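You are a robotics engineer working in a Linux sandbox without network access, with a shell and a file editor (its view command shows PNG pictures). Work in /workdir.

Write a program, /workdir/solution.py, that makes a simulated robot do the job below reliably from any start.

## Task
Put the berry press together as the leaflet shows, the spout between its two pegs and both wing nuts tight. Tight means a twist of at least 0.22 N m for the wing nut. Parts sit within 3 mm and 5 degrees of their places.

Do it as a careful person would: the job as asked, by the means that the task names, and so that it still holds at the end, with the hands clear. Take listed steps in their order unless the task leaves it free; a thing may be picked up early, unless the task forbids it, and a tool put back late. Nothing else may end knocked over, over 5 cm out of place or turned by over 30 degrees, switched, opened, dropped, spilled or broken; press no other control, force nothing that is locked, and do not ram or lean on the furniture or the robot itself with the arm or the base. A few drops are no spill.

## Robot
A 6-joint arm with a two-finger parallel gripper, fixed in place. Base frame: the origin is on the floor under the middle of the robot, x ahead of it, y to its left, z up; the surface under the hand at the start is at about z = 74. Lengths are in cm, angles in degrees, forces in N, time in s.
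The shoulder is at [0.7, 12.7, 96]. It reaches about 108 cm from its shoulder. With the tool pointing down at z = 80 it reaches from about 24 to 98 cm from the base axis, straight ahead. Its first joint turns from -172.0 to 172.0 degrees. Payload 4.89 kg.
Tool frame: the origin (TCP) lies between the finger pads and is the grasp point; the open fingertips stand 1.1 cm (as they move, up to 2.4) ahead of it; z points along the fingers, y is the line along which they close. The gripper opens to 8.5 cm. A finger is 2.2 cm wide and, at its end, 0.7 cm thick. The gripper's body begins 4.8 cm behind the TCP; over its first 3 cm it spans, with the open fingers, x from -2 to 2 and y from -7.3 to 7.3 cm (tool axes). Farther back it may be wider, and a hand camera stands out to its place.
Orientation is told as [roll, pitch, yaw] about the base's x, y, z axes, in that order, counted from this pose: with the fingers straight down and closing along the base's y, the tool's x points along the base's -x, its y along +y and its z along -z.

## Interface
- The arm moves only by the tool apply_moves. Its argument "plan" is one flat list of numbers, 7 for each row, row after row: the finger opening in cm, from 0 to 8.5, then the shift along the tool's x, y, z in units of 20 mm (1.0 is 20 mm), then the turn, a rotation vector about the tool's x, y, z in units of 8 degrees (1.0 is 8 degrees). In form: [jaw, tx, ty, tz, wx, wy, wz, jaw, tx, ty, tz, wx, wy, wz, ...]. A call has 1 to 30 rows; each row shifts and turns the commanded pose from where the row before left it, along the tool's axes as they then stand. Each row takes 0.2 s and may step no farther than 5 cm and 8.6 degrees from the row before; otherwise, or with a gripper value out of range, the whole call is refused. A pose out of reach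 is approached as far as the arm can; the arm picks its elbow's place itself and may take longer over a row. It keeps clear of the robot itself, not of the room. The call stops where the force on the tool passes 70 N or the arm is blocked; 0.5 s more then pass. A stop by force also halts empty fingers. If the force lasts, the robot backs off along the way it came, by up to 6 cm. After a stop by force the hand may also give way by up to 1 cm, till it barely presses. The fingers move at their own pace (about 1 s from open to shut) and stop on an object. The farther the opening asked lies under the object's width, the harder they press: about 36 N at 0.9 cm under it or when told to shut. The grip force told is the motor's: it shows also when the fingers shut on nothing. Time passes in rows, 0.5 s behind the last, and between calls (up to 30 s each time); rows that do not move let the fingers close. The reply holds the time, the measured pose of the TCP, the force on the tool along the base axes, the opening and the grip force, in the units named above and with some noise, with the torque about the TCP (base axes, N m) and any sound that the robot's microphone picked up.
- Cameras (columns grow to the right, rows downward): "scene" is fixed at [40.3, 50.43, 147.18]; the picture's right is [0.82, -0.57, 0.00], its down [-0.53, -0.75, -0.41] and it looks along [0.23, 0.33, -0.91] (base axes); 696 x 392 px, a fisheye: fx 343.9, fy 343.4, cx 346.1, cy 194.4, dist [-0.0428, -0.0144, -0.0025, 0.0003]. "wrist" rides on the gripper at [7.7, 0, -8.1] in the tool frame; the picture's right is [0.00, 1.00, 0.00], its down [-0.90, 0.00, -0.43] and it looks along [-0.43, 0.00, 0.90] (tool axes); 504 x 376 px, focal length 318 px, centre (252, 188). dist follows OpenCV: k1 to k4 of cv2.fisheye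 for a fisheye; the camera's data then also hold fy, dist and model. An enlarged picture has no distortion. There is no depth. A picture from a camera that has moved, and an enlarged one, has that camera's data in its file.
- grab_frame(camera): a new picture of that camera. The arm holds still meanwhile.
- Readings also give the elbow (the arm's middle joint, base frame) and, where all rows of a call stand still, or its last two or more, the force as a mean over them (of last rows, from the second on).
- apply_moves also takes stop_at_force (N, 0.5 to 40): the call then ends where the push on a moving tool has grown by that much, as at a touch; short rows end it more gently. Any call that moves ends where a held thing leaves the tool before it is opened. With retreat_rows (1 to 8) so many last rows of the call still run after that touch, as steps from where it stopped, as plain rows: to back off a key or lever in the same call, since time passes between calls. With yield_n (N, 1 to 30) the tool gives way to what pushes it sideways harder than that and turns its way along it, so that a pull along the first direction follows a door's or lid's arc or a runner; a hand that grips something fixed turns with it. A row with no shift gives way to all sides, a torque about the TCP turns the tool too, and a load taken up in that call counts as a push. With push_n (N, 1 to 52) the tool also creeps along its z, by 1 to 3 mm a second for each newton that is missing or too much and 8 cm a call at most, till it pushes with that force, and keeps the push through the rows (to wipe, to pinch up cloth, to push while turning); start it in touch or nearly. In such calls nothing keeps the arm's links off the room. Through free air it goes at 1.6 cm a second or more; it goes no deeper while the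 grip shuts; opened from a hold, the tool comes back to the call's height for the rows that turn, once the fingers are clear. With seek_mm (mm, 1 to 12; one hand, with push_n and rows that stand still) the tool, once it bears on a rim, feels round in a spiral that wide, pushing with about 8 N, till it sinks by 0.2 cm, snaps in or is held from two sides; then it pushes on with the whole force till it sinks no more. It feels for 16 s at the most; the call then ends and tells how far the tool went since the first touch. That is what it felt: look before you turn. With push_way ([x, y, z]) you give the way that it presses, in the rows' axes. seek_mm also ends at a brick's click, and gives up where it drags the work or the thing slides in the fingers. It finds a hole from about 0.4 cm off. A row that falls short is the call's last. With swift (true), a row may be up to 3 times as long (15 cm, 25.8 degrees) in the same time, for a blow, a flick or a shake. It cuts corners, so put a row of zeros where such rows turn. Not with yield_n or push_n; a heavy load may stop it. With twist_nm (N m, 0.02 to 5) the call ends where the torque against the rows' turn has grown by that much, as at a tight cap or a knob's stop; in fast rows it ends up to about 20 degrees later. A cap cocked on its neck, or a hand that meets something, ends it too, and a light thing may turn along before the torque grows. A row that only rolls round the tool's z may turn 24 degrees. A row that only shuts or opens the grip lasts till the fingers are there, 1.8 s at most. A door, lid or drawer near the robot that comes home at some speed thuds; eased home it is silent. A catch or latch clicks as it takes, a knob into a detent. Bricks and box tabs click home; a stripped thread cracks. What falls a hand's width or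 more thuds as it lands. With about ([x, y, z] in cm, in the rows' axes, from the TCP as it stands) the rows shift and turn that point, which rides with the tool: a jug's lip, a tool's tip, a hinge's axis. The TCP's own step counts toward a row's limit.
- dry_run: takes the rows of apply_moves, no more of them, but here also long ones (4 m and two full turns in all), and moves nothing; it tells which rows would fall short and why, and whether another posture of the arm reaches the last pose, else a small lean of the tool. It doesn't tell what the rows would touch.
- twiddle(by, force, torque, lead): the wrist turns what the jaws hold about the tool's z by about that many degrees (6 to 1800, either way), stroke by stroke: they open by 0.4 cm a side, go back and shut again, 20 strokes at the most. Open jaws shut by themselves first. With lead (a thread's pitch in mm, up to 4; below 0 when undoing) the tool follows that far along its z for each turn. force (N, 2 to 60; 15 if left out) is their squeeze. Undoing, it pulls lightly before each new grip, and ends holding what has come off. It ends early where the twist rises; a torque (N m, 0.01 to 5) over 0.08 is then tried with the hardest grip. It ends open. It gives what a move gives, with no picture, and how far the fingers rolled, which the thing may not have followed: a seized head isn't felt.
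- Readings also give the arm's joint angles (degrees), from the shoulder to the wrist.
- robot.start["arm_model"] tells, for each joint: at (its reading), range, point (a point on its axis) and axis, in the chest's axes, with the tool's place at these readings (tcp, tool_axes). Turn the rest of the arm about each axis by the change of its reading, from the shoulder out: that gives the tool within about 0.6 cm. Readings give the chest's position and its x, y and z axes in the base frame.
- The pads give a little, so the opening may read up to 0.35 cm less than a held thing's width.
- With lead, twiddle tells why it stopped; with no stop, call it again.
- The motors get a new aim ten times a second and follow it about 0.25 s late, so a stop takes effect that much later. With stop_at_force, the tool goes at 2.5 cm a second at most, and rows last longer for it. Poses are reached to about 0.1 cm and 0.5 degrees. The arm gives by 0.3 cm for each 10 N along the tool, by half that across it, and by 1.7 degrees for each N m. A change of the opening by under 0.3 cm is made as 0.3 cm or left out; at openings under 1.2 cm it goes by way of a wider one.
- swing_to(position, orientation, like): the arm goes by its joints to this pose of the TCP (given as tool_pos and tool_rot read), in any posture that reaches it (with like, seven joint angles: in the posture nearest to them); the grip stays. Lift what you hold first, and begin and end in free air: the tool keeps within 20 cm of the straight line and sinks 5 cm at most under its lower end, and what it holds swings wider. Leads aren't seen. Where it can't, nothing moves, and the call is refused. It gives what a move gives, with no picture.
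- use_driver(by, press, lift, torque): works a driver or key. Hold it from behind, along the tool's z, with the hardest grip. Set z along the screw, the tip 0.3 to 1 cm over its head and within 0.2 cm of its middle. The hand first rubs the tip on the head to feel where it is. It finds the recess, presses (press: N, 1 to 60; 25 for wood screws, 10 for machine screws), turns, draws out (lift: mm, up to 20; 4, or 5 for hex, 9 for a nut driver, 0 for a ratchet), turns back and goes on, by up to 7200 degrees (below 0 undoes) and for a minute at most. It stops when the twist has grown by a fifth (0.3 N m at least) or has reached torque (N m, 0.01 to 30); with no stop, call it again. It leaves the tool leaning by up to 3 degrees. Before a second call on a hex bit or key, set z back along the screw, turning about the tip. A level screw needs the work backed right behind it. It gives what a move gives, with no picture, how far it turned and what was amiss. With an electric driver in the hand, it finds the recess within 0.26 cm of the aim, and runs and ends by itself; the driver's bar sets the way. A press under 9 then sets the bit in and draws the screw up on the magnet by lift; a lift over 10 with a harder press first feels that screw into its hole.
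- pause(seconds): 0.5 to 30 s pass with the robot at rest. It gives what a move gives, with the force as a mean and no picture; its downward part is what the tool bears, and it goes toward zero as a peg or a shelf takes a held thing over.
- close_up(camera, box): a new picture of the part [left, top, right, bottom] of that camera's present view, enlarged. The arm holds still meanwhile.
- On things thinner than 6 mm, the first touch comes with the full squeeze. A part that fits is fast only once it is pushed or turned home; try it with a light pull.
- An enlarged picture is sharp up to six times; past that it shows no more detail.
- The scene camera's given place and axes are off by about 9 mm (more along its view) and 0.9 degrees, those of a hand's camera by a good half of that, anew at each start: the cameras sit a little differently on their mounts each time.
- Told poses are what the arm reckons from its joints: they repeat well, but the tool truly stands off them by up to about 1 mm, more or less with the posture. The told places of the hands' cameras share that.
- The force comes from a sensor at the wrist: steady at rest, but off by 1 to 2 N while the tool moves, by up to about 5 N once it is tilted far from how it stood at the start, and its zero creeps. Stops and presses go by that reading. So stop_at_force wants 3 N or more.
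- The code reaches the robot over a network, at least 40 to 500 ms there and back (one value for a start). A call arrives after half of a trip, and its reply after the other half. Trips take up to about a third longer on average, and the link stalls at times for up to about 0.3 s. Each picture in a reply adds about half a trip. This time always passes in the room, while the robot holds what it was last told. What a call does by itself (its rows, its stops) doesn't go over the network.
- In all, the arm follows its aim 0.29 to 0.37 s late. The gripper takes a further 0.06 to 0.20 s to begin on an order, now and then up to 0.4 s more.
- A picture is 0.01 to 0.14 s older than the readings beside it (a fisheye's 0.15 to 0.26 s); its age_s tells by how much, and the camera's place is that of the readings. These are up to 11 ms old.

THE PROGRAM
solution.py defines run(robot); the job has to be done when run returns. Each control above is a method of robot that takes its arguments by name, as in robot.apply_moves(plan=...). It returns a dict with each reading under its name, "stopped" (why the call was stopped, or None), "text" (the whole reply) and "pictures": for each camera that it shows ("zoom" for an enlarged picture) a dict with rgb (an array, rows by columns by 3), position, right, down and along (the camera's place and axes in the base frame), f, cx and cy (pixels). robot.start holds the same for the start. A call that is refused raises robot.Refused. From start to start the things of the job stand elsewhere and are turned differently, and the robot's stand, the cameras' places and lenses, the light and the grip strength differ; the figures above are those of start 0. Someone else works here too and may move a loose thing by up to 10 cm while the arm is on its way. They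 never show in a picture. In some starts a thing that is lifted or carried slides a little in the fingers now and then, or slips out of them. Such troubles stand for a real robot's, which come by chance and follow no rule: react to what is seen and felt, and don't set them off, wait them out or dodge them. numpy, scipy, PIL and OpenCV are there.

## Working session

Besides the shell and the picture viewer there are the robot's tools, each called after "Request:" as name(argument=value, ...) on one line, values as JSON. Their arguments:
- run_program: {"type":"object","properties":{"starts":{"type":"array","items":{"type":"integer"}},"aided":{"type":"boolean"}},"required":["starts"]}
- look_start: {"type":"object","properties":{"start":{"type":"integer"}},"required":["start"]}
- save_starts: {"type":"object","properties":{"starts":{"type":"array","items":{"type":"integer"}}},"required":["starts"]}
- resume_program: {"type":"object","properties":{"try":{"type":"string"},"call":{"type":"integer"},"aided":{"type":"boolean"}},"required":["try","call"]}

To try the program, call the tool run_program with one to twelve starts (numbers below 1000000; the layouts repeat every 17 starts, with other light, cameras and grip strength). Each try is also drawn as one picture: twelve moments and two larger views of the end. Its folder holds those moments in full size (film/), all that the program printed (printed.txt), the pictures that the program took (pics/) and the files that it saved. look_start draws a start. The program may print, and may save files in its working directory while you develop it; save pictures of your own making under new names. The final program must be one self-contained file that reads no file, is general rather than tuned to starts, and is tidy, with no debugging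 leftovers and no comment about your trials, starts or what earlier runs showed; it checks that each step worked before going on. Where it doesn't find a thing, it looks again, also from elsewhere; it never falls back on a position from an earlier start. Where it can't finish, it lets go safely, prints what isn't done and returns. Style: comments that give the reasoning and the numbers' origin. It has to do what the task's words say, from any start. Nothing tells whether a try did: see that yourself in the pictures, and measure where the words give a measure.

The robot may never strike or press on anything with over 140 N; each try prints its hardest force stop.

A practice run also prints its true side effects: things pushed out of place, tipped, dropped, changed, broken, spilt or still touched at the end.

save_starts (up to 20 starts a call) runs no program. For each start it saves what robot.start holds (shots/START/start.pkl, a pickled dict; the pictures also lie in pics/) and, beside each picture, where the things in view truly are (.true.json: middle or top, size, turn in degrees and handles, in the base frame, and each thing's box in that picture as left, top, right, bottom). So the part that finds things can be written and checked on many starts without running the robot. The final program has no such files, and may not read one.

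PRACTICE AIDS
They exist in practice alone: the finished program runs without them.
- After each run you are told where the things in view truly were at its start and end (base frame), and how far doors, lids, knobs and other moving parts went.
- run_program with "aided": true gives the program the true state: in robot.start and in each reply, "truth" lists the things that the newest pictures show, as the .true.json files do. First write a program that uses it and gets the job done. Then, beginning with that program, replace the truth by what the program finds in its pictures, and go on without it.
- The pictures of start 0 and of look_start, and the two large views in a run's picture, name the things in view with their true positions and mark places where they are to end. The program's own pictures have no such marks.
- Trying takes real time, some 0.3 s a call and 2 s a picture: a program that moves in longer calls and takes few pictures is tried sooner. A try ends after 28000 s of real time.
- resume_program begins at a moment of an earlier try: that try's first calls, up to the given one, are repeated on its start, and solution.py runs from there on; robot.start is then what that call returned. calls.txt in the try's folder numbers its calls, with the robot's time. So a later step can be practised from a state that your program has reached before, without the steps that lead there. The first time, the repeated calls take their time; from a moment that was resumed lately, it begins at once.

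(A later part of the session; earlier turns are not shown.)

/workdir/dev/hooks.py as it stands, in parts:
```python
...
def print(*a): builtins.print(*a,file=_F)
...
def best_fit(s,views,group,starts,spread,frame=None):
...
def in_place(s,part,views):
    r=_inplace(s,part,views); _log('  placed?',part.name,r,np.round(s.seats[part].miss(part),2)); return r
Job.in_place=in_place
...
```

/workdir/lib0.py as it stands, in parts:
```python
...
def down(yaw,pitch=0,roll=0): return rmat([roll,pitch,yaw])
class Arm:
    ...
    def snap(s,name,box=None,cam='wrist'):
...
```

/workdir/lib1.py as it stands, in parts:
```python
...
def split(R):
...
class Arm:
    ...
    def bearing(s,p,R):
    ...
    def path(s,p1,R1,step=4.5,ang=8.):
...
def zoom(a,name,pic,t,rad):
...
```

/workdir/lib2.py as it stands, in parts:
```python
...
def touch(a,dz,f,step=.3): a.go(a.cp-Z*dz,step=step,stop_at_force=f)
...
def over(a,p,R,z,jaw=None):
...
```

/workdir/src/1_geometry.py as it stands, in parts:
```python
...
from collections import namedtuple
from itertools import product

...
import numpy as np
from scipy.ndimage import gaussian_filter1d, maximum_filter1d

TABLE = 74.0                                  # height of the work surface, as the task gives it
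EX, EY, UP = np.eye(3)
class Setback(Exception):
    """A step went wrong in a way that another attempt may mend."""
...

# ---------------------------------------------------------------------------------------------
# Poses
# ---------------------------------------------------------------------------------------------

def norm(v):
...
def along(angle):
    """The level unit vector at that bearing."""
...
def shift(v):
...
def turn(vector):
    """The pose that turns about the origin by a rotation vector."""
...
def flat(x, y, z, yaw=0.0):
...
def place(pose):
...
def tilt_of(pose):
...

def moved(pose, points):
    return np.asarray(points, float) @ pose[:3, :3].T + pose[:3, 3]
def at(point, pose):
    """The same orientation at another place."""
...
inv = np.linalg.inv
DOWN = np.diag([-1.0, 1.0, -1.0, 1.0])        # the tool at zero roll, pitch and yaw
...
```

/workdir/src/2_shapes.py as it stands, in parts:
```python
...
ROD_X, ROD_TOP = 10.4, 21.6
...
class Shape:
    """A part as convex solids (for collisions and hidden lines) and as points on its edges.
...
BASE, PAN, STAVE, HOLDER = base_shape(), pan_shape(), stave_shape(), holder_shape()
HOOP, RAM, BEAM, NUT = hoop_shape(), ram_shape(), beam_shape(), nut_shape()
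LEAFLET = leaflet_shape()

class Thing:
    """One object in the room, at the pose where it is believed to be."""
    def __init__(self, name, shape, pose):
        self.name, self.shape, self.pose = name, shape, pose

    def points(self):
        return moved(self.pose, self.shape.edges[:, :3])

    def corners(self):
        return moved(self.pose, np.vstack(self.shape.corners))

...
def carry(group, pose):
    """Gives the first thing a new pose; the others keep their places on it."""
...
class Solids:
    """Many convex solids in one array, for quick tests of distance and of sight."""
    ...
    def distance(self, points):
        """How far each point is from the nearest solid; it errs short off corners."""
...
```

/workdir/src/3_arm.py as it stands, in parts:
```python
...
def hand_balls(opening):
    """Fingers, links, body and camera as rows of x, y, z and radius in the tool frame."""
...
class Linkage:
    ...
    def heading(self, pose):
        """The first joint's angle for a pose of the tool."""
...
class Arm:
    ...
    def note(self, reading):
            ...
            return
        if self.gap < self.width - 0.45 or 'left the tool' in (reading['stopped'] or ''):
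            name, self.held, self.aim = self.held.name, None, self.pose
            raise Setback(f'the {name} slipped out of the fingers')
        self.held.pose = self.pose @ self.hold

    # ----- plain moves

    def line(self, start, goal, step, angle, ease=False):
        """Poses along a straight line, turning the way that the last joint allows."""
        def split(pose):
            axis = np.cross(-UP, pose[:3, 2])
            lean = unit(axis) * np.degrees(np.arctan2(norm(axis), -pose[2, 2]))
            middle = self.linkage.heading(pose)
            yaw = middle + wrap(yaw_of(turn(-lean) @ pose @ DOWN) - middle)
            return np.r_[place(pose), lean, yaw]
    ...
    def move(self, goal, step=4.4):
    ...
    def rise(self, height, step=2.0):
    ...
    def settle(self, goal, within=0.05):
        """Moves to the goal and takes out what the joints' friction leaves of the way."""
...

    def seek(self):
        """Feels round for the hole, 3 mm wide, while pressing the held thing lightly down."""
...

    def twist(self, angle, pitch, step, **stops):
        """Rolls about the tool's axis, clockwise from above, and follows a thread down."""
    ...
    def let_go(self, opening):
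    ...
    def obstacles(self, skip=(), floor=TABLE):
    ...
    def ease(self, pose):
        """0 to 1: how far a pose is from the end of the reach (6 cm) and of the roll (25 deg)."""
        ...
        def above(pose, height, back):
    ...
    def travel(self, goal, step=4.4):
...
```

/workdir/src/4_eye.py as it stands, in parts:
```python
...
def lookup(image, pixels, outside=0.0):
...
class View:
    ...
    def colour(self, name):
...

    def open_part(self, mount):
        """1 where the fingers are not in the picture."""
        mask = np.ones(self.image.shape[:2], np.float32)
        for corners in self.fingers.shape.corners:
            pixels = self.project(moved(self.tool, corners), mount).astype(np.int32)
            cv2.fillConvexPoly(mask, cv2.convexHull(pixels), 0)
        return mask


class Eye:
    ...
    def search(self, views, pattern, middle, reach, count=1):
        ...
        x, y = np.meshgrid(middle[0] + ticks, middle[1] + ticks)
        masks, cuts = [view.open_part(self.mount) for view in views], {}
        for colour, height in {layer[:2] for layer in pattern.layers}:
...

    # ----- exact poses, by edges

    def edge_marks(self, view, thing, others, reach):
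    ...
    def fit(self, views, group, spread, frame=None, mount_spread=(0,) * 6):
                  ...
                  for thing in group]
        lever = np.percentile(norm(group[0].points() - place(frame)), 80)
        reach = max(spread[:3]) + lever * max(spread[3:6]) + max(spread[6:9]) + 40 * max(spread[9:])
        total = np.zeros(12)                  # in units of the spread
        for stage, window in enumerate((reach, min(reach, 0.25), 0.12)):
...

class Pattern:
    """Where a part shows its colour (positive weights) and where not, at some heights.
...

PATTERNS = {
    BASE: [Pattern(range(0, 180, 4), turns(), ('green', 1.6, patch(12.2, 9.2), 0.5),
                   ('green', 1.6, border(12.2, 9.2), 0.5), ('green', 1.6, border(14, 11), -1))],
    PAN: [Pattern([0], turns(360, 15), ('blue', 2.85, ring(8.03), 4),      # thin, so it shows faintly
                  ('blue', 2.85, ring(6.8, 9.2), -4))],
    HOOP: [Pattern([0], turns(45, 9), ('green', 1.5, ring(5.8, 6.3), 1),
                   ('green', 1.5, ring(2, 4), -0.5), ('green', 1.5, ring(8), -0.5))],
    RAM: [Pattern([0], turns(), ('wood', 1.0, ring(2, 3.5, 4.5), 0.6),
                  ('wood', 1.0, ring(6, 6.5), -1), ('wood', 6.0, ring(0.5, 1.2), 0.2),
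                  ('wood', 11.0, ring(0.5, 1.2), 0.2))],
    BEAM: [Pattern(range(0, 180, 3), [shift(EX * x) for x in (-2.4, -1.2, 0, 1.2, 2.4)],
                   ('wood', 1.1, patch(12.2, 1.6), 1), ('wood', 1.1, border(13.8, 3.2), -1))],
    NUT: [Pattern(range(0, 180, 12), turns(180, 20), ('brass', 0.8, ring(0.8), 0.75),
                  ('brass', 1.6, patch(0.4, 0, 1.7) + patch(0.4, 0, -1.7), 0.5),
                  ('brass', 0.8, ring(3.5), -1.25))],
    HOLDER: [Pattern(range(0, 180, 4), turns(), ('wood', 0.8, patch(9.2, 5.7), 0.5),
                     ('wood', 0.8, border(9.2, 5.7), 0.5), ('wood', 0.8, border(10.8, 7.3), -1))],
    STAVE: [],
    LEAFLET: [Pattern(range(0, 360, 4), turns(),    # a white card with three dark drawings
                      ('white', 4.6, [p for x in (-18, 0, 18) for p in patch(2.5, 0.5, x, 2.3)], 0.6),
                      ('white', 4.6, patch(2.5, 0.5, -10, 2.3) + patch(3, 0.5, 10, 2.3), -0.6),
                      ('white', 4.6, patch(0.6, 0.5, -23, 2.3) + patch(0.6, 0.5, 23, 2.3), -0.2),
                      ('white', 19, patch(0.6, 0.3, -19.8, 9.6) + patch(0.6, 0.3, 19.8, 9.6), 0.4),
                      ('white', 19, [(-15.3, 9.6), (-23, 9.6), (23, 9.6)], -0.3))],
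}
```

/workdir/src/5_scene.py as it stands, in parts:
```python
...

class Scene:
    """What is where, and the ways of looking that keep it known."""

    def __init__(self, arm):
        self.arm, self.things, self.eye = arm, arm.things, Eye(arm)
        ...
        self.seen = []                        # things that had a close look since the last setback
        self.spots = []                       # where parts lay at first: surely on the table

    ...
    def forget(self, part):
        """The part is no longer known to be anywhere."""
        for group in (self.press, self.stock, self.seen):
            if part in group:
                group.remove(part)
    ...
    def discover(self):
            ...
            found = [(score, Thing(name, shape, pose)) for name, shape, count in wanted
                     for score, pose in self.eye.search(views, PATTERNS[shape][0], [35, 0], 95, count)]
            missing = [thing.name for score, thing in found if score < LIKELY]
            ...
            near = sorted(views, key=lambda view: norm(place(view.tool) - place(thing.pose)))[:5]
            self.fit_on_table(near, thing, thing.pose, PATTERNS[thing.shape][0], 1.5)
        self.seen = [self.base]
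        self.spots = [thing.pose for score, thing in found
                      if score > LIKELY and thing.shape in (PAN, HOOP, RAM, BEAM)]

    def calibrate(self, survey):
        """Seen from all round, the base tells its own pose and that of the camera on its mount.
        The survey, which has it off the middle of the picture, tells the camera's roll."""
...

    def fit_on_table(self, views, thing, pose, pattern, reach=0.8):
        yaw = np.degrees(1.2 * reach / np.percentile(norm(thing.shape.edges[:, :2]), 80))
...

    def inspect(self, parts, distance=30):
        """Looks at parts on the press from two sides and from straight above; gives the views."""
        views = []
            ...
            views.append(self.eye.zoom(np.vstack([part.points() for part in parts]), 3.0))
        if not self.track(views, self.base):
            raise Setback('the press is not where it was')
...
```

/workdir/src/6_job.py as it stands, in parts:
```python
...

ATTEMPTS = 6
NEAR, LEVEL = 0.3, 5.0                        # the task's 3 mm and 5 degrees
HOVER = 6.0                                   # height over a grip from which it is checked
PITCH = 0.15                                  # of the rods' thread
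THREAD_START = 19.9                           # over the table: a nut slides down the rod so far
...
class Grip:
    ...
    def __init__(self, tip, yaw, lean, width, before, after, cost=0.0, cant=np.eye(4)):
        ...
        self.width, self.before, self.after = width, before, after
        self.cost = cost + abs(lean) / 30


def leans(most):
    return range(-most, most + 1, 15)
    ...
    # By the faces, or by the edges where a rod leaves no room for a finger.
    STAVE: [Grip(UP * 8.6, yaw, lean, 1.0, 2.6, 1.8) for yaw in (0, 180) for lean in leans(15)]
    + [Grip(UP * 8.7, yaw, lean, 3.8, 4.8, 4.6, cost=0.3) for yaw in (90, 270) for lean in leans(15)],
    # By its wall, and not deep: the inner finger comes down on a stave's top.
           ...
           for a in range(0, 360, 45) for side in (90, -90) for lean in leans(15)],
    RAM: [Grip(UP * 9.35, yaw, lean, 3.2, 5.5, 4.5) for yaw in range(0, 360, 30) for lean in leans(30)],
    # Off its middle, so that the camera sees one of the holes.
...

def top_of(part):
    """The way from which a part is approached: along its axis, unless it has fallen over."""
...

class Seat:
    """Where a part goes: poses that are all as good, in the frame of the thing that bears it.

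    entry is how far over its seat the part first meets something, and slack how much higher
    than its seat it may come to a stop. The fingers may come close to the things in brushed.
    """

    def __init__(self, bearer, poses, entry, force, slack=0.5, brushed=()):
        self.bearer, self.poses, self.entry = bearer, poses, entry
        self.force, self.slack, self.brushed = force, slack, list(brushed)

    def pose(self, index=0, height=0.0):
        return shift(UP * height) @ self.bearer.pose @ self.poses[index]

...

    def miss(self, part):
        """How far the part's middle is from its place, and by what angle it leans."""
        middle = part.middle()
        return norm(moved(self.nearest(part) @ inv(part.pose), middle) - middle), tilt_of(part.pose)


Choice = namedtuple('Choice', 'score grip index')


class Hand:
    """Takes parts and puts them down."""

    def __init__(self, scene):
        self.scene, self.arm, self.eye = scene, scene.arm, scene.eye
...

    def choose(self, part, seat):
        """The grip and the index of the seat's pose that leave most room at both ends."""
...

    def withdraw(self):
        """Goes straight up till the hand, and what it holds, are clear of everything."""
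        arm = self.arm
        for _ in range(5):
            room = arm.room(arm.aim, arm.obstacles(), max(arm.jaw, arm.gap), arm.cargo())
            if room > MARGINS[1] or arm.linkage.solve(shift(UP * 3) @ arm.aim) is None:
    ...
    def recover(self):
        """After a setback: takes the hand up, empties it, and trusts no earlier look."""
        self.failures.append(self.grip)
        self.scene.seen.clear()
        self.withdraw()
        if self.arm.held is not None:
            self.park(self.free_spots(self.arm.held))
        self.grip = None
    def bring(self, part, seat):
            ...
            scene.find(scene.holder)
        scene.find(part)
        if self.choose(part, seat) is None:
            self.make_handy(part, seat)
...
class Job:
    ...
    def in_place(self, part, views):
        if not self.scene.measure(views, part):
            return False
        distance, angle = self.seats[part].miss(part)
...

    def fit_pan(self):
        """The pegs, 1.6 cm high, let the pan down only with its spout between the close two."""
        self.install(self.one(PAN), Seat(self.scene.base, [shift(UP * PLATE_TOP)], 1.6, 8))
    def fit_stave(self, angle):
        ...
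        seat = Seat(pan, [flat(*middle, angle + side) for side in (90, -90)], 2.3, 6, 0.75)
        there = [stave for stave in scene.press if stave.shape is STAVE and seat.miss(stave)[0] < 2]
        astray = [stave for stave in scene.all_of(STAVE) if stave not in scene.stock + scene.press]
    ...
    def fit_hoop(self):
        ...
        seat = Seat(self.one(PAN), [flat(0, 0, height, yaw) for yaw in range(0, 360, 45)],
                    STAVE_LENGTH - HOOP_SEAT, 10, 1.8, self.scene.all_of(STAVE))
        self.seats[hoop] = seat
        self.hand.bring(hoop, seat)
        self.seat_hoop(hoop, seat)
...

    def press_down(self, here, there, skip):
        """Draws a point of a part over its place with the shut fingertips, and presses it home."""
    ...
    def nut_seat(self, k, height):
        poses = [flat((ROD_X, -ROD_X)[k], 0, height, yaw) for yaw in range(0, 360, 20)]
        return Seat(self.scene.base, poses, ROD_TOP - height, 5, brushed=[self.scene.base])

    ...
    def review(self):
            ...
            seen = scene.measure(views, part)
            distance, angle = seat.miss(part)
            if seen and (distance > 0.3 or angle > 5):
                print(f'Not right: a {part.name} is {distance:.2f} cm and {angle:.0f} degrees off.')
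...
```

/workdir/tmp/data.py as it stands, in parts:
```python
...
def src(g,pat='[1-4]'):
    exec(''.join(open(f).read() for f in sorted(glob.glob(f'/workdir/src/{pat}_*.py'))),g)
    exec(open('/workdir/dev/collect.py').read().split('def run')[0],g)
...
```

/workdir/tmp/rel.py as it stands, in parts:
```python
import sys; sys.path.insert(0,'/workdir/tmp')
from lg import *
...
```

```bash
cd /workdir && mkdir -p bak/057 && cp src/*.py dev/hooks.py bak/057/ && cat > tmp/ed.py <<'E'
def sub(f,a,b):
    s=open(f).read(); assert s.count(a)==1,(f,a,s.count(a)); open(f,'w').write(s.replace(a,b))
def cut(f,a,z,b):
    """replace from a up to (not including) z"""
    s=open(f).read(); assert s.count(a)==1,(f,a,s.count(a)); i=s.index(a); j=s.index(z,i) if z else len(s); open(f,'w').write(s[:i]+b+s[j:])
G,H,A,E,S,J=('/workdir/src/'+n+'.py' for n in '1_geometry 2_shapes 3_arm 4_eye 5_scene 6_job'.split())
E
python3 - <<'EOF'
import sys; sys.path.insert(0,'/workdir/tmp')
from ed import *
sub(G,"maximum_filter1d\n","maximum_filter1d\nfrom scipy.spatial.transform import Rotation\n")
sub(G,'''def moved(pose, points):''','''def lean_of(axis):
    """The rotation vector that tips the vertical into this direction."""
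    side = np.cross(UP, axis)
    return unit(side) * np.degrees(np.arctan2(norm(side), axis[2]))


def moved(pose, points):''')
sub(A,'''            axis = np.cross(-UP, pose[:3, 2])
            lean = unit(axis) * np.degrees(np.arctan2(norm(axis), -pose[2, 2]))
            middle = self.linkage.heading(pose)
''','''            lean, middle = lean_of(-pose[:3, 2]), self.linkage.heading(pose)
''')
cut(A,"    def seek(self):","    def twist(","")
cut(A,"        if self.gap < self.width - 0.45","    # ----- plain moves",'''        self.held.pose = self.pose @ self.hold
        if self.gap < self.width - 0.45 or 'left the tool' in (reading['stopped'] or ''):
            lost, self.held, self.aim = self.held, None, self.pose
            lost.pose = lost.on_table(lost.pose)
            raise Setback(f'the {lost.name} slipped out of the fingers')

''')
sub(H,'''        self.name, self.shape, self.pose = name, shape, pose
''','''        self.name, self.shape, self.pose = name, shape, pose
        self.handled = False                  # once it was, it may lie any way up

    def on_table(self, pose):
        """The pose, raised or lowered till the thing touches the table."""
        return shift(UP * (TABLE - moved(pose, np.vstack(self.shape.corners))[:, 2].min())) @ pose
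''')

# ---- eye
sub(E,'''    def open_part(self, mount):
        """1 where the fingers are not in the picture."""
        mask = np.ones(self.image.shape[:2], np.float32)
        for corners in self.fingers.shape.corners:
            pixels = self.project(moved(self.tool, corners), mount).astype(np.int32)
            cv2.fillConvexPoly(mask, cv2.convexHull(pixels), 0)
        return mask
''','''    def cover(self, things, mount):
        """For each pixel, the top of the highest of the things' solids that it shows, or 0."""
        cover = np.zeros(self.image.shape[:2], np.float32)
        solids = [moved(thing.pose, corners) for thing in things for corners in thing.shape.corners]
        for corners in sorted(solids, key=lambda corners: corners[:, 2].max()):
            pixels = np.round(self.project(corners, mount)).astype(np.int32)
            cv2.fillConvexPoly(cover, cv2.convexHull(pixels), corners[:, 2].max())
        return cover


class Outline:
    """Where a view shows a thing's colour, apart from what the other known things explain."""

    def __init__(self, view, thing, things, mount):
        self.view, self.mount, colour = view, mount, COLOURS[thing.shape]
        others = [other for other in things + [view.fingers] if other is not thing]
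        alike = [other for other in others if COLOURS.get(other.shape, colour) == colour]
        brush = np.ones((2 * int(view.focal / 120) + 1,) * 2, np.uint8)     # half a degree each way
        self.cover = cv2.dilate(view.cover(others, mount) + 10 * view.cover(alike, mount), brush)
        bare = (view.colour(colour) < 0.4) | (self.cover > 5 * TABLE)
        self.away = cv2.distanceTransform(np.uint8(bare), cv2.DIST_L2, 3).clip(0, 1e3) / view.focal

    def votes(self, clouds, slack):
        """For clouds of points: 1 where a point lies on the colour, down to -1 where it lies
        more than slack off, and 0 where it can't be seen; and how large each cloud looks."""
        pixels = self.view.project(clouds, self.mount)
        depth = norm(clouds - place(self.view.told))
        votes = 2 / (1 + (lookup(self.away, pixels) * depth / slack) ** 2) - 1
        votes *= clouds[..., 2] > lookup(self.cover, pixels, 10 * TABLE) - 0.2
        u, v = (pixels - pixels.mean(1, keepdims=True)).T * depth.mean(1) / self.view.focal
        return votes, np.sqrt(np.abs(u.var(0) * v.var(0) - (u * v).mean(0) ** 2))
''')
sub(E,"masks, cuts = [view.open_part(self.mount) for view in views], {}","masks, cuts = [np.float32(view.cover([view.fingers], self.mount) == 0) for view in views], {}")
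sub(E,'''    # ----- exact poses, by edges
''','''    def search_freely(self, views, thing, middle, reach):
        """Poses, best first, in which the thing fills most of its colour in all the views.

        Many random poses start at points on which the views agree, and each climbs by trial.
        """
        outlines = [Outline(view, thing, self.things, self.mount) for view in views]
        others, random, count = self.arm.obstacles([thing], floor=0), self.random, 160
        ticks, seeds = np.arange(-reach, reach, min(1.2, reach / 16)), []
        x, y = np.meshgrid(middle[0] + ticks, middle[1] + ticks)
        for height in np.arange(0.5, ROD_TOP, 0.9):
            grid = np.dstack([x, y, 0 * x + TABLE + height])
            votes = sum(outline.votes(grid, 0.7)[0] for outline in outlines).ravel()
            seeds += [(votes[k] - 0.03 * height, *grid.reshape(-1, 3)[k])
                      for k in np.argsort(-votes)[:count]]
        seeds = np.array(sorted(seeds, reverse=True))[:, 1:]
        seeds = seeds[others.distance(seeds) > 0][:count]
        if len(seeds) < count:
            return []

        body = filling(thing.shape, random)
        centre = body.mean(0)
        body = body - centre
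        levers = np.sqrt(body.var(0).sum() - body.var(0))

        def rate(axes, centres, slack):
            clouds = body @ axes.swapaxes(1, 2) + centres[:, None]
            lift = UP * np.maximum(TABLE - clouds[..., 2].min(1), 0)[:, None]
            marks = [outline.votes(clouds + lift[:, None], slack) for outline in outlines]
            return sum(votes.mean(1) * size for votes, size in marks), centres + lift

        axes = Rotation.random(count, random).as_matrix()
        axes[::3] = Rotation.from_rotvec(np.outer(random.uniform(0, 7, count), UP)).as_matrix()[::3]
        centres = seeds - (axes @ body[random.integers(len(body), size=count), :, None])[..., 0]
        for slack in levers.max() * np.geomspace(0.3, 0.02, 40):
            steps = random.normal(size=(count, 12, 6)) * np.geomspace(0.1, 3, 12)[:, None] * slack
            steps[:, 0] = 0
            turned = Rotation.from_rotvec(steps[..., 3:].reshape(-1, 3) / levers).as_matrix()
            axes = np.repeat(axes, 12, 0) @ turned
            scores, centres = rate(axes, (centres[:, None] + steps[..., :3]).reshape(-1, 3), slack)
            best = scores.reshape(count, 12).argmax(1) + 12 * np.arange(count)
            axes, centres, scores = axes[best], centres[best], scores[best]

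        found = []
        for k in np.argsort(-scores):
            guess = Thing(thing.name, thing.shape, shift(centres[k] - axes[k] @ centre))
            guess.pose[:3, :3] = axes[k]
            if (scores[k] > max(0, 0.6 * scores.max()) and others.distance(guess.points()).min() > -0.7
                    and all(norm(guess.corners()[:, None] - other.corners()).min(1).max() > 0.8
                            for other in found)):
                found.append(guess)
        return [guess.pose for guess in found]

    # ----- exact poses, by edges
''')
sub(E,'''class Pattern:''','''def filling(shape, random, count=70):
    """Points all over the coloured part of a shape; of the pan, that is only its rim."""
    if shape is PAN:
        return np.array([along(360 * k / count) * 8.03 + UP * 2.8 for k in range(count)])
    corners = np.vstack(shape.corners)
    points = random.uniform(corners.min(0), corners.max(0), (20000, 3))
    depth = -Solids(shape.solids).distance(points)
    points, spread = points[(depth > 0) & (depth < 0.2)], [0]
    nearest = np.full(len(points), np.inf)
    while len(spread) < count:
        nearest = np.minimum(nearest, norm(points - points[spread[-1]]))
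        spread.append(nearest.argmax())
    return points[spread]


COLOURS = {BASE: 'green', HOOP: 'green', PAN: 'blue', NUT: 'brass',
           STAVE: 'wood', HOLDER: 'wood', RAM: 'wood', BEAM: 'wood'}


class Pattern:''')
cut(E,"PATTERNS = {",None,'''PATTERNS = {
    BASE: Pattern(range(0, 180, 4), turns(), ('green', 1.6, patch(12.2, 9.2), 0.5),
                  ('green', 1.6, border(12.2, 9.2), 0.5), ('green', 1.6, border(14, 11), -1)),
    PAN: Pattern([0], turns(360, 15),             # the rim is thin, so it shows faintly
                 ('blue', 2.85, ring(8.03), 4), ('blue', 2.85, ring(6.8, 9.2), -4)),
    HOOP: Pattern([0], turns(45, 9), ('green', 1.5, ring(5.8, 6.3), 1),
                  ('green', 1.5, ring(2, 4), -0.5), ('green', 1.5, ring(8), -0.5)),
    RAM: Pattern([0], turns(), ('wood', 1.0, ring(2, 3.5, 4.5), 0.6),
                 ('wood', 1.0, ring(6, 6.5), -1), ('wood', 6.0, ring(0.5, 1.2), 0.2),
                 ('wood', 11.0, ring(0.5, 1.2), 0.2)),
    BEAM: Pattern(range(0, 180, 3), [shift(EX * x) for x in (0, -2.4, -1.2, 1.2, 2.4)],
                  ('wood', 1.1, patch(12.2, 1.6), 1), ('wood', 1.1, border(13.8, 3.2), -1)),
    NUT: Pattern(range(0, 180, 12), turns(180, 20), ('brass', 0.8, ring(0.8), 0.75),
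                 ('brass', 1.6, patch(0.4, 0, 1.7) + patch(0.4, 0, -1.7), 0.5),
                 ('brass', 0.8, ring(3.5), -1.25)),
    HOLDER: Pattern(range(0, 180, 4), turns(), ('wood', 0.8, patch(9.2, 5.7), 0.5),
                    ('wood', 0.8, border(9.2, 5.7), 0.5), ('wood', 0.8, border(10.8, 7.3), -1)),
    LEAFLET: Pattern(range(0, 360, 4), turns(),   # a white card with three dark drawings
                     ('white', 4.6, [p for x in (-18, 0, 18) for p in patch(2.5, 0.5, x, 2.3)], 0.6),
                     ('white', 4.6, patch(2.5, 0.5, -10, 2.3) + patch(3, 0.5, 10, 2.3), -0.6),
                     ('white', 4.6, patch(0.6, 0.5, -23, 2.3) + patch(0.6, 0.5, 23, 2.3), -0.2),
                     ('white', 19, patch(0.6, 0.3, -19.8, 9.6) + patch(0.6, 0.3, 19.8, 9.6), 0.4),
                     ('white', 19, [(-15.3, 9.6), (-23, 9.6), (23, 9.6)], -0.3)),
}


''')

# ---- scene
sub(S,"PATTERNS[shape][0], [35, 0], 95, count)","PATTERNS[shape], *EVERYWHERE, count)")
sub(S,"self.fit_on_table(near, thing, thing.pose, PATTERNS[thing.shape][0], 1.5)","self.fit_on_table(near, thing, thing.pose, 1.5)")
sub(S,"\n\n\nclass Scene:","\nEVERYWHERE = ([35, 0], 95)                    # a circle round all that the arm can reach\n\n\nclass Scene:")
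cut(S,"    def fit_on_table(","    def inspect(",'''    def fit_on_table(self, views, thing, pose, reach=0.8):
        yaw = np.degrees(1.2 * reach / np.percentile(norm(thing.shape.edges[:, :2]), 80))
        starts = [pose @ variant for variant in PATTERNS[thing.shape].variants]
        return self.eye.best_fit(views, self.group_of(thing), starts,
                                 (reach, reach, 0, 0, 0, min(yaw, 14)))

    def candidates(self, views, thing, middle, reach):
        """Where the colours hint that the thing stands, best first, but not where its twin is."""
        if thing.shape not in PATTERNS:
            return []
        twins = [other.middle() for other in self.all_of(thing.shape) if other is not thing]
        found = self.eye.search(views, PATTERNS[thing.shape], middle, reach, 2)
        poses = [pose for score, pose in found
                 if score > LIKELY and all(norm((twin - place(pose))[:2]) > 2 for twin in twins)]
        if thing in (self.base, self.holder):     # they look the same turned round, but weren't
            return [pose @ turn(UP * 180 * (pose[:3, 0] @ thing.pose[:3, 0] < 0)) for pose in poses]
        return poses

    def find(self, thing):
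        subject = self.holder if thing in self.stock else thing
        if subject not in self.seen:
            self.locate(subject)
            self.seen.append(subject)

    def whereabouts(self, thing):
        """Where to look for a thing: where it was, then where a new survey hints at it."""
        yield thing.pose
        views = self.survey(15)
        yield from self.candidates(views, thing, *EVERYWHERE)[:1]
        if thing.handled:
            yield from self.eye.search_freely(views, thing, *EVERYWHERE)[:1]

    def locate(self, thing):
        group, last = self.group_of(thing), thing.pose
        for pose in self.whereabouts(thing):
            carry(group, pose)
            if (self.locate_fallen(thing) if thing.handled
                    else any(self.locate_upright(thing, side) for side in (0, 60, -60))):
                return
            carry(group, last)
        thing.handled = thing not in (self.base, self.holder)     # it may have been knocked over
        raise Setback(f'the {thing.name} is not to be found')

    def locate_upright(self, thing, side):
        """Finds a thing that stands on the table near where it is believed to be."""
        group, last = self.group_of(thing), thing.pose
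        self.face(group, 38, side)
        for pose in self.candidates([self.eye.snap()], thing, thing.middle(), MOVED_BY):
            outline = []
            for variant in PATTERNS[thing.shape].variants:
                carry(group, pose @ variant)
                outline += [member.points() for member in group]
            if norm((pose - last)[:2, 3]) > 5:
                self.face(group, 38, side)
            if self.fit_on_table([self.eye.zoom(np.vstack(outline))], thing, pose) > SURE:
                return True
        carry(group, last)
        return False

    def locate_fallen(self, thing):
        """Finds a part in any pose near where it is believed to be: from afar, then closely."""
        eye, last = self.eye, thing.pose
        views = self.look_round([thing], 42, 30)
        for thing.pose in eye.search_freely(views, thing, thing.middle(), 22)[:1] + [last]:
            views, size = self.look_round([thing], 30, 3.5), norm(np.ptp(thing.corners(), axis=0))
            starts = eye.search_freely(views, thing, thing.middle(), size / 2 + 2)[:12]
            if thing.shape is PAN:            # the rim tells neither its turn nor which side is up
                upright = [pose for pose in starts if tilt_of(pose) < 90][:1]
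                starts = [pose @ variant for pose in upright for variant in PATTERNS[PAN].variants]
            spread = (0.4, 0.4, 0.4, *np.minimum(50 / np.ptp(thing.corners(), axis=0).max() * np.ones(3), 10))
            if eye.best_fit(views, [thing], [thing.pose, last] + starts, spread) > SURE:
                if thing.shape in (STAVE, BEAM) and tilt_of(thing.pose) > 90:
                    thing.pose = thing.pose @ end_over_end(thing.shape)
                return True
        thing.pose = last
        return False

    def look_round(self, parts, distance, margin):
        """Views of the parts from two sides and from straight above."""
        views = []
        for side, lean in ((-50, 15), (50, 15), (0, -13)):
            self.face(parts, distance, side, lean)
            views.append(self.eye.zoom(np.vstack([part.points() for part in parts]), margin))
        return views

    def track(self, views, bearer):
        """Fits the base or the pan anew, or else the whole press, and moves all of the press
        with it: it may have been pushed, and each posture of the arm errs in its own way."""
        before, best = bearer.pose, 0.0
        press = sorted(self.press, key=lambda thing: thing is not bearer)
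        for group in ([bearer], press):
            best = max(best, self.eye.best_fit(views, group, [before], (0.45, 0.45, 0.15, 0, 0, 1.5)))
            after = bearer.pose
            carry(group, before)
            if best > 0.6:
                carry(press, after)
                break
        return best > 0.35

    def fit_held(self, views):
        """Fits the held part. Mostly it has only slid down between the pads, if at all; that it
        has swivelled or slid sideways is believed only where that fits much better."""
        arm, thing = self.arm, self.arm.held
        starts = [shift(-UP * slid) @ arm.pose @ arm.hold for slid in np.arange(0, 2.5, 0.6)]
        pads, needed = flat(*moved(arm.pose, UP), bearing(arm.pose[:3, 1]) + 90), 0.5
        for spread in ((0.1, 0.35, 0.45, 3, 3, 1.5), (0.6, 0.35, 0.5, 3, 9, 1.5)):
            support = self.eye.best_fit(views, [thing], starts, spread, pads)
            if support > needed:
                arm.hold, needed = inv(arm.pose) @ thing.pose, support + 0.13
        thing.pose = arm.pose @ arm.hold

''')
cut(S,'''        """Looks at parts on the press from two sides and from straight above; gives the views."""''',"        if not self.track(views, self.base)",'''        """Looks at parts on the press; gives the views."""
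        views = self.look_round(parts, distance, 3.0)
''')
sub(H,"class Thing:",'''def end_over_end(shape):
    """Staves and beam are the same upside down."""
    return shift(UP * np.vstack(shape.corners)[:, 2].max()) @ turn(EX * 180)


class Thing:''')
EOF
```

```text
(no output)
```

```bash
cd /workdir && python3 - <<'EOF'
import sys; sys.path.insert(0,'/workdir/tmp')
from ed import *
sub(S,'''            spread = (0.4, 0.4, 0.4, *np.minimum(50 / np.ptp(thing.corners(), axis=0).max() * np.ones(3), 10))
            if eye.best_fit(views, [thing], [thing.pose, last] + starts, spread) > SURE:
''','''            if self.fit_freely(views, thing, [last, thing.pose] + starts) > SURE:
''')
sub(S,"    def look_round(",'''    def fit_freely(self, views, thing, starts):
        """Fits all of a pose from each start, letting the edges stray by about 0.5 cm."""
        sizes = thing.shape.edges[:, :3].var(0)
        angles = np.minimum(np.degrees(0.4 / np.sqrt(sizes.sum() - sizes)), 12)
        results = []
        for thing.pose in starts:
            frame = at(thing.middle(), thing.pose)
            support = self.eye.best_fit(views, [thing], [thing.pose], (0.4, 0.4, 0.4, *angles), frame)
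            results.append((support, thing.pose))
        support, thing.pose = max(results, key=lambda result: result[0])
        if thing.corners()[:, 2].min() < TABLE + 0.25:
            thing.pose = thing.on_table(thing.pose)
        return support

    def look_round(''')
sub(E,'''        lever = np.percentile(norm(group[0].points() - place(frame)), 80)
        reach = max(spread[:3]) + lever * max(spread[3:6]) + max(spread[6:9]) + 40 * max(spread[9:])
''','''        local = moved(inv(frame), group[0].points())
        levers = np.sqrt(norm(local)[:, None] ** 2 - local ** 2).max(0)
        reach = max(spread[:3]) + max(levers * spread[3:6]) + max(spread[6:9]) + 40 * max(spread[9:])
''')
cut(S,"        self.spots = [thing.pose for score","\n    def calibrate",'''        places = [place(thing.pose) for score, thing in found if score > LIKELY]
        self.spots = [(a + b) / 2 for a, b in combinations(places, 2)]
        self.spots += [place(thing.pose) for score, thing in found
                       if score > LIKELY and thing.shape in (PAN, HOOP, RAM, BEAM)]
''')
sub(S,"# where parts lay at first: surely on the table","# at and between the parts: surely on the table")
sub(G,"import product","import combinations, product")

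sub(J,"ATTEMPTS = 6","ATTEMPTS = 8")
sub(J,"PITCH = 0.15 ",'''CLEAR = 2.2                                   # height over a seat's entry from which it is aimed at
PECKS = [(0, 0), (0.22, 0), (-0.22, 0), (0, 0.22), (0, -0.22), (0.44, 0), (-0.44, 0)]
PITCH = 0.15 ''')
sub(J,'''        self.cost = cost + abs(lean) / 30
''','''        self.cost = cost + abs(lean) / 30
        self.way = UP                         # the side from which the hand comes
        self.kind = (width, round(yaw / 10), lean)
''')
sub(J,'''    STAVE: [Grip(UP * 8.6, yaw, lean, 1.0, 2.6, 1.8) for yaw in (0, 180) for lean in leans(15)]
    + [Grip(UP * 8.7, yaw, lean, 3.8, 4.8, 4.6, cost=0.3) for yaw in (90, 270) for lean in leans(15)],''','''    STAVE: [Grip(UP * tip, yaw + side, lean, *openings, cost=(tip - 7.8) / 2 + yaw / 300)
            for yaw, openings in ((0, (1.0, 2.6, 1.8)), (90, (3.8, 4.8, 4.6)))
            for tip in (7.8, 8.7) for side in (0, 180) for lean in leans(15)],''')
sub(J,"Grip(UP * 9.35, yaw","Grip(UP * 8.4, yaw")
cut(J,"def top_of(part):","class Seat:",'''# Where a part that has fallen over can be pinched: a point, the way across it, and the width.
PINCHES = {
    STAVE: [(UP * z, way, width) for z in (2.5, 5.5, 8.5) for way, width in ((EX, 3.8), (EY, 1.0))],
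    BEAM: [([x, 0, 1.1], way, width) for x in (0, 4, -4) for way, width in ((EY, 3.6), (UP, 2.2))],
    RAM: [(UP * z, along(a), 3.2) for z in (5.5, 8) for a in range(0, 180, 20)],
    NUT: [(UP * 2.0, EX, 4.8), (UP * 0.9, UP, 1.8)],
}
RIGHTS_ITSELF = {NUT: 20, RAM: 30, BEAM: 40}  # tilts from which these fall on their feet


def rescue_grips(part):
    """Grips from above on a part that has fallen over. The fingers lie flat on its faces; a
    nut's wing tips have none, and the lower one is reached only with both fingers level."""
    grips = []
    for point, way, width in PINCHES.get(part.shape, []) if tilt_of(part.pose) > 25 else []:
        point, way = moved(part.pose, point), part.pose[:3, :3] @ way
        slope = np.degrees(np.arcsin(way[2]))
        cant = turn(along(bearing(way) - 90) * (0 if part.shape is NUT else slope))
        deepest = min(1.5, point[2] - part.corners()[:, 2].min() - 0.08)
        for depth, side, lean in product({deepest, min(deepest, 0.4)}, (90, -90), leans(60)):
            if abs(slope) < 35 and (depth == deepest or part.shape is STAVE):
                grip = Grip(point - cant[:3, 2] * depth, bearing(way) + side, lean, width,
                            width + 1.8, width + 1.2, abs(slope) / 30 - depth, cant)
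                grip.pose, grip.way = inv(part.pose) @ grip.pose, cant[:3, 2] @ part.pose[:3, :3]
                palm = hand_balls(width)
                palm = palm[palm[:, 2] < -4]
                if (Solids(part.shape.solids).distance(moved(grip.pose, palm[:, :3])) > palm[:, 3]).all():
                    grips.append(grip)
    return grips


''')
cut(J,"    entry is how far over its seat","    def pose(self, index=0",'''    entry is how far over its seat the part first meets something, and slack how much higher
    than its seat it may come to a stop. The fingers may come close to the things in brushed.
    A seat with play takes a part that is only partly home, to be brought home in another way.
    """

    def __init__(self, bearer, poses, entry, force, slack=0.5, brushed=(), play=0.0):
        self.bearer, self.poses, self.entry = bearer, poses, entry
        self.force, self.slack, self.brushed, self.play = force, slack, list(brushed), play

''')
cut(J,"    def miss(self, part):","Choice = namedtuple",'''    def miss(self, part):
        """The step from its place to the part's middle."""
        middle = part.middle()
        return middle - moved(self.nearest(part) @ inv(part.pose), middle)

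    def holds(self, part):
        miss, tilt = self.miss(part), tilt_of(part.pose)
        if self.play:
            return norm(miss[:2]) < self.play and miss[2] < self.slack and tilt < 2 * LEVEL
        return norm(miss) < NEAR and tilt < LEVEL


''')
cut(J,"    def choose(self, part, seat):","    def withdraw(self):",'''    def choose(self, part, seat, grips):
        """The grip and the index of the seat's pose that leave most room at both ends."""
        obstacles = self.arm.obstacles([part], floor=0)
        at_seat = self.arm.obstacles([part] + seat.brushed, floor=0)
        best = Choice(-np.inf, None, None)
        for grip in grips:
            poses = [part.pose @ shift(grip.way * height) @ grip.pose for height in (0, HOVER)]
            taking = 0 if self.arm.held else self.ease(poses, obstacles, grip.before)
            taking -= grip.cost + 0.5 * self.failures.count(grip.kind)
            for index in range(len(seat.poses)):
                if taking + 2 > best.score:
                    poses = [seat.pose(index, z) @ grip.pose for z in (0, seat.entry + CLEAR)]
                    score = taking + self.ease(poses, at_seat, grip.after)
                    if score > best.score:
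                        best = Choice(score, grip, index)
        return best if best.grip else None

    def take(self, part, grip):
        arm, way = self.arm, part.pose[:3, :3] @ grip.way
        self.grip = grip
        arm.travel(shift(way * HOVER) @ part.pose @ grip.pose)
        arm.grip(grip.before)
        if self.eye.best_fit([self.eye.zoom(part.points())], [part], [part.pose],
                             (0.5, 0.5, 0, 0, 0, 0 if part.shape is RAM else 4)) < 0.6:
            raise Setback(f'the {part.name} is not where it was')
        grasp = part.pose @ grip.pose
        arm.settle(shift(way * 3) @ grasp)
        if not arm.touch(grasp, 7, 0.3):
            arm.settle(grasp, 0.08)
        short = (place(arm.pose) - place(grasp)) @ way
        self.scene.forget(part)
        if short > 0.3:
            raise Setback(f'the fingers met something over the {part.name}')
        arm.grip(0.0)
        if abs(arm.gap - grip.width) > (0.35 if grip in GRIPS[part.shape] else 0.7):
            arm.grip(grip.before)
            raise Setback(f'the fingers missed the {part.name}')
        arm.held, arm.hold = part, inv(shift(way * short) @ grasp) @ part.pose
        arm.width = arm.gap
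        arm.rise(4.0, 1.2)

    def aim_at(self, seat, index):
        """Hovers over the seat, and looks at it and at the part until the two are in line."""
        arm, scene, part = self.arm, self.scene, self.arm.held
        for look in range(4):
            goal = seat.pose(index, seat.entry + CLEAR) @ inv(arm.hold)
            if look == 0 or norm(place(goal) - place(arm.aim)) > 1.5:
                arm.travel(goal, 3.0)
            else:
                arm.move(goal, 1.0)
            wide = self.eye.snap()
            scene.fit_held([self.eye.zoom(part.points(), 1.5)])
            if seat.bearer in scene.press and not scene.track([wide], seat.bearer):
                raise Setback(f'the {seat.bearer.name} is not where it was')
            wanted = moved(seat.pose(index, seat.entry + CLEAR), part.shape.edges[:, :3])
            if norm(part.points() - wanted).max() < 0.45:
                return

    def put(self, seat, index):
        """Lowers the held part into its seat, by feel, and lets go only when it is down.

        Pockets and holes take a part from 0.15 cm off, so where it meets a rim it is lifted a
        little and tried beside that place; if that is in vain too, it is looked at anew.
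        """
        arm, part = self.arm, self.arm.held
        for _ in range(3):
            self.aim_at(seat, index)
            short = seat.entry
            for x, y in PECKS:
                aside = shift([x, y, 0]) @ inv(arm.hold)
                arm.settle(seat.pose(index, short + 0.5) @ aside)
                arm.touch(seat.pose(index, -0.6) @ aside, seat.force)
                short = part.pose[2, 3] - seat.pose(index)[2, 3]
                if short < seat.slack:
                    part.pose = seat.pose(index)
                    return self.release()
                arm.rise(0.5)
            print(f'The {part.name} stopped {short:.1f} cm short of its place.')
            arm.rise(seat.entry + CLEAR - short - 0.5, 1.0)
        raise Setback(f'the {part.name} does not go in')

    def release(self):
        arm = self.arm
        arm.let_go(self.grip.after)
        self.grip = None
        if tilt_of(arm.aim @ DOWN) > 35:      # a finger may lie under the part
            arm.move(arm.aim @ shift(-UP * 3), 1.0)
        arm.rise(4.5, 1.5)

    def free_spots(self, part):
        """Seats on the table, best first: upright; so little tilted that the part falls on its
        foot; and as it is. Each has the three free spots that are handiest for the arm."""
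        obstacles, corners = self.arm.obstacles([part], floor=0), np.vstack(part.shape.corners)
        flips = [np.eye(4)] + [end_over_end(part.shape)] * (part.shape in (STAVE, BEAM))
        spots = sorted(self.scene.spots, key=lambda spot: (abs(norm(spot[:2]) - 70)
                                                           + 0.3 * norm(spot - place(part.pose))))
        for remaining in (0, RIGHTS_ITSELF.get(part.shape, 0), 180):
            attitudes = []
            for lean in (lean_of((part.pose @ flip)[:3, 2]) for flip in flips):
                pose = turn(-unit(lean) * max(norm(lean) - remaining, 0)) @ part.pose
                attitudes.append(shift(-moved(pose, corners).mean(0)) @ pose)
            options = ([part.on_table(shift(spot) @ t @ attitude)
                        for t in turns(360, 30) for attitude in attitudes] for spot in spots)
            free = ([pose for pose in poses
                     if obstacles.distance(moved(pose, part.shape.edges[:, :3])).min() > 3]
                    for poses in options)
            poses = sum(islice(filter(None, free), 3), [])
            yield Seat(Thing('table', Shape(), np.eye(4)), poses, 1.5, 6, 1.5)

    def make_handy(self, part, seat):
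        """Sets a part that has fallen over or lies awkwardly where it can be taken with ease."""
        lying = part.pose
        for spots in self.free_spots(part):
            if tilt_of(lying) < 25:
                scores = []
                for part.pose in spots.poses:
                    choice = self.choose(part, seat, GRIPS[part.shape])
                    scores.append(choice.score if choice else -np.inf)
                part.pose = lying
                spots.poses = [pose for pose, score in zip(spots.poses, scores)
                               if score > max(scores) - 1]
            if choice := self.choose(part, spots, GRIPS[part.shape] + rescue_grips(part)):
                self.take(part, choice.grip)
                return self.put(spots, choice.index)
        raise Setback(f'there is no way to hold the {part.name}')

    def park(self):
        part = self.arm.held
        for spots in self.free_spots(part):
            if choice := self.choose(part, spots, [self.grip]):
                return self.put(spots, choice.index)
        raise Setback(f'there is no free place for the {part.name}')

''')
sub(J,"        self.failures.append(self.grip)\n","        if self.grip:\n            self.failures.append(self.grip.kind)\n")
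sub(J,"self.park(self.free_spots(self.arm.held))","self.park()")
cut(J,"        scene.find(part)\n        if self.choose(part, seat) is None:","\n\n# ------",'''        for _ in range(4):
            scene.find(part)
            if seat.holds(part):
                return scene.press.append(part)
            if choice := self.choose(part, seat, GRIPS[part.shape]):
                self.take(part, choice.grip)
                self.put(seat, choice.index)
                return scene.press.append(part)
            self.make_handy(part, seat)
        raise Setback(f'there is no way to bring the {part.name} to its place')
''')
sub(G,"import combinations, product","import combinations, islice, product")
sub(S,'''        """The part is no longer known to be anywhere."""
''','''        """The part is no longer known to be anywhere."""
        part.handled = True
''')
cut(J,"        if not self.scene.measure(views, part):\n            return False","\n    def fit_pan","        return self.scene.measure(views, part) and self.seats[part].holds(part)\n")
sub(J,"10, 1.8, self.scene.all_of(STAVE))\n        self.seats[hoop] = seat\n","10, 1.8, self.scene.all_of(STAVE), 1.2)\n        self.seats[hoop] = seat\n")
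cut(J,"        for _ in range(5):\n            views, home = scene.inspect([hoop])","    def press_down",'''        for attempt in range(6):
            views = scene.inspect([hoop])
            scene.measure(views, seat.bearer)
            play = (place(scene.base.pose) - place(seat.bearer.pose)) * [1, 1, 0]
            home = shift(play / 2) @ seat.nearest(hoop)     # between the axes of pan and base
            tipped = [home @ shift(along(a) * -0.8 + UP * 0.45) @ turn(along(a - 90) * 5)
                      for a in range(0, 360, 45)]
            if not scene.measure(views, hoop, [home] + tipped):
                scene.forget(hoop)
                raise Setback('the hoop is not on the staves')
            for stave in staves:
                scene.measure(views, stave)
            top = [along(a) * 6.0 + UP * 2.3 for a in range(0, 360, 45)]
            here, there = moved(hoop.pose, top), moved(home, top)
            high, off = (here - there)[:, 2].argmax(), (here - there).mean(0) * [1, 1, 0]
            leaning = max(tilt_of(stave.pose) for stave in staves)
            if here[high, 2] > there[high, 2] + 0.25:
                self.press_down(here[high], there[high], [hoop] + staves)
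            elif max(norm(off), leaning / 10) < 0.15 + 0.02 * attempt:     # 0.1 cm for a degree
                return
            elif attempt and norm(off) > 0.15:    # it springs back unless it is pressed anew
                ahead = (here @ off).argmax()
                self.press_down(here[ahead], there[ahead], [hoop] + staves)
            hoop.pose = home
            self.spread(home)
        raise Setback('the hoop does not settle on the staves')

''')
sub(J,"ROD_TOP - height, 5, brushed=[self.scene.base])","ROD_TOP - height, 5, 1.0, [self.scene.base], 0.35)")
sub(J,'''            distance, angle = seat.miss(part)
            if seen and (distance > 0.3 or angle > 5):''','''            distance, angle = norm(seat.miss(part)), tilt_of(part.pose)
            if seen and (distance > NEAR or angle > LEVEL):''')
sub(J,"seat.miss(stave)[0] < 2]","norm(seat.miss(stave)) < 2]")
sub('dev/hooks.py',"np.round(s.seats[part].miss(part),2))","np.round(s.seats[part].miss(part),2),round(tilt_of(part.pose),1))")
EOF
grep -n "_wrap(Hand,'take'" dev/hooks.py | cut -c1-420; sed -n 1,60p tmp/plan.py | cut -c1-260
```

```text
70:_wrap(Hand,'take',_chosen); _wrap(Hand,'make_handy'); _wrap(Hand,'put'); _wrap(Hand,'park'); _wrap(Job,'press_down'); _wrap(Job,'spread'); _wrap(Job,'screw'); _wrap(Scene,'locate'); _wrap(Scene,'inspect',lambda *a:report()); _wrap(Scene,'calibrate',lambda s,r,*a:_log('  base',versus(s.base,DEV['truth']),np.round(place(s.eye.mount),2),np.round(rotvec(s.eye.mount),2)))
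# offline planning test with a kinematic fake robot and a perfect eye
import sys,time,glob,pickle,json,cv2,numpy as np
np.set_printoptions(suppress=True,precision=1,linewidth=170)
exec(''.join(open(f).read() for f in sorted(glob.glob('/workdir/src/[0-9]_*.py'))))
from scipy.spatial.transform import Rotation as Rot
KINDS={'juice pan':PAN,'press stave':STAVE,'basket hoop':HOOP,'press ram':RAM,'press beam':BEAM,'wing nut':NUT,'berry press base':BASE,'stave holder':HOLDER,'leaflet':LEAFLET}
def pose_of(t):
    S=KINDS[t['name']]; P=flat(*t['centre'][:2],t['foot_top_z'][0],t['yaw'])
    if S is PAN: P=P@shift([0,1.8,0])
    if S is LEAFLET: P=P@shift([0,-9.65,0])
    return P
def layouts():
    L={}
    for f in glob.glob('/workdir/runs/03[89]_start*/data.pkl'):
        k=int(f.split('start')[1].split('/')[0]); L[k]=pickle.load(open(f,'rb'))['truth']
    for f in glob.glob('/workdir/runs/*/truth0.pkl'):
        k=int(f.split('start')[1].split('/')[0])%17; L.setdefault(k,pickle.load(open(f,'rb')))
    return L
class Fake:
    class Refused(Exception): pass
    def __init__(s,k):
        s.start=pickle.load(open(f'/workdir/shots/{k}/start.pkl','rb')); s.P=None; s.gap=8.5; s.t=0; s.calls=0
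    def reading(s,stopped=None):
        r=Rot.from_matrix((s.P@DOWN)[:3,:3]).as_euler('xyz',degrees=True); sol=s.job.arm.linkage.solve(s.P)
        return {'tool_pos':list(place(s.P)),'tool_rot':list(r),'finger_gap':s.gap,'stopped':stopped,'text':'' if sol else 'out of reach','joint angles':[0]*6+[sol[0] if sol else 0],'ft_torque':[0,0,s.tq],'time_s':s.t,'ft_force':[0,0,0],'grasp_force':0}
    tq=0
    def apply_moves(s,plan,**k):
        s.calls+=1
        for r in np.reshape(plan,(-1,7)):
            assert norm(r[1:4])*2<=5.0 and (norm(r[4:])*8<=8.6 or norm(r[4:6])<1e-6 and abs(r[6])*8<=24),r
            s.P=s.P@shift(r[1:4]*2)@turn(r[4:]*8); s.t+=.2
        g=s.job.hand.grip; s.gap=r[0] if r[0]>0 else (g.width if g else 2.16)
        return s.reading()
    def dry_run(s,plan): return {'text':''}
    def pause(s,seconds): return s.reading()
def make(k,T):
    r=Fake(k); job=Job(r); r.job=job; r.P=job.arm.pose; sc=job.scene
    sc.things[:]=[Thing(t['name'].split()[-1],KINDS[t['name']],pose_of(t)) for t in T]
    sc.base,sc.holder=sc.all_of(BASE)+sc.all_of(HOLDER); sc.press=[sc.base]; sc.stock=sc.all_of(STAVE); sc.seen=[sc.base]
    sc.spots=[t.pose for t in sc.things if t.shape in (PAN,HOOP,RAM,BEAM)]
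    sc.eye.snap=lambda:None; sc.eye.zoom=lambda *a:None; sc.eye.best_fit=lambda v,g,st,*a:(carry(g,st[0]),1.0)[1]
    sc.locate=lambda th:sc.face(sc.group_of(th))
    job.arm.move(at(place(job.arm.aim)*[1,1,0]+UP*(TABLE+41),job.arm.aim))
    def screw(nut,a,f=job.screw):
        f(nut,min(a,200)); nut.pose=at(place(job.seats[nut].pose()),nut.pose); return True
    job.screw=screw
    return job
if __name__=='__main__':
    L=layouts()
    for k in map(int,sys.argv[1:]) if sys.argv[1:] else sorted(L):
        t0=time.time(); job=make(k,L[k]); out=[]; tk=job.hand.take
        def take(part,g):
            if part.shape is not STAVE or g.cost>.8: out.append(f"{part.name}:{GRIPS[part.shape].index(g)}/{g.cost:.1f}")
            return tk(part,g)
        job.hand.take=take; st=job.steps(); job.steps=lambda:st[1:]
        print(k,end=' '); job.run(); print('   ',*out,f'{job.arm.robot.t:.0f}s {time.time()-t0:.0f}cpu',flush=True)
```

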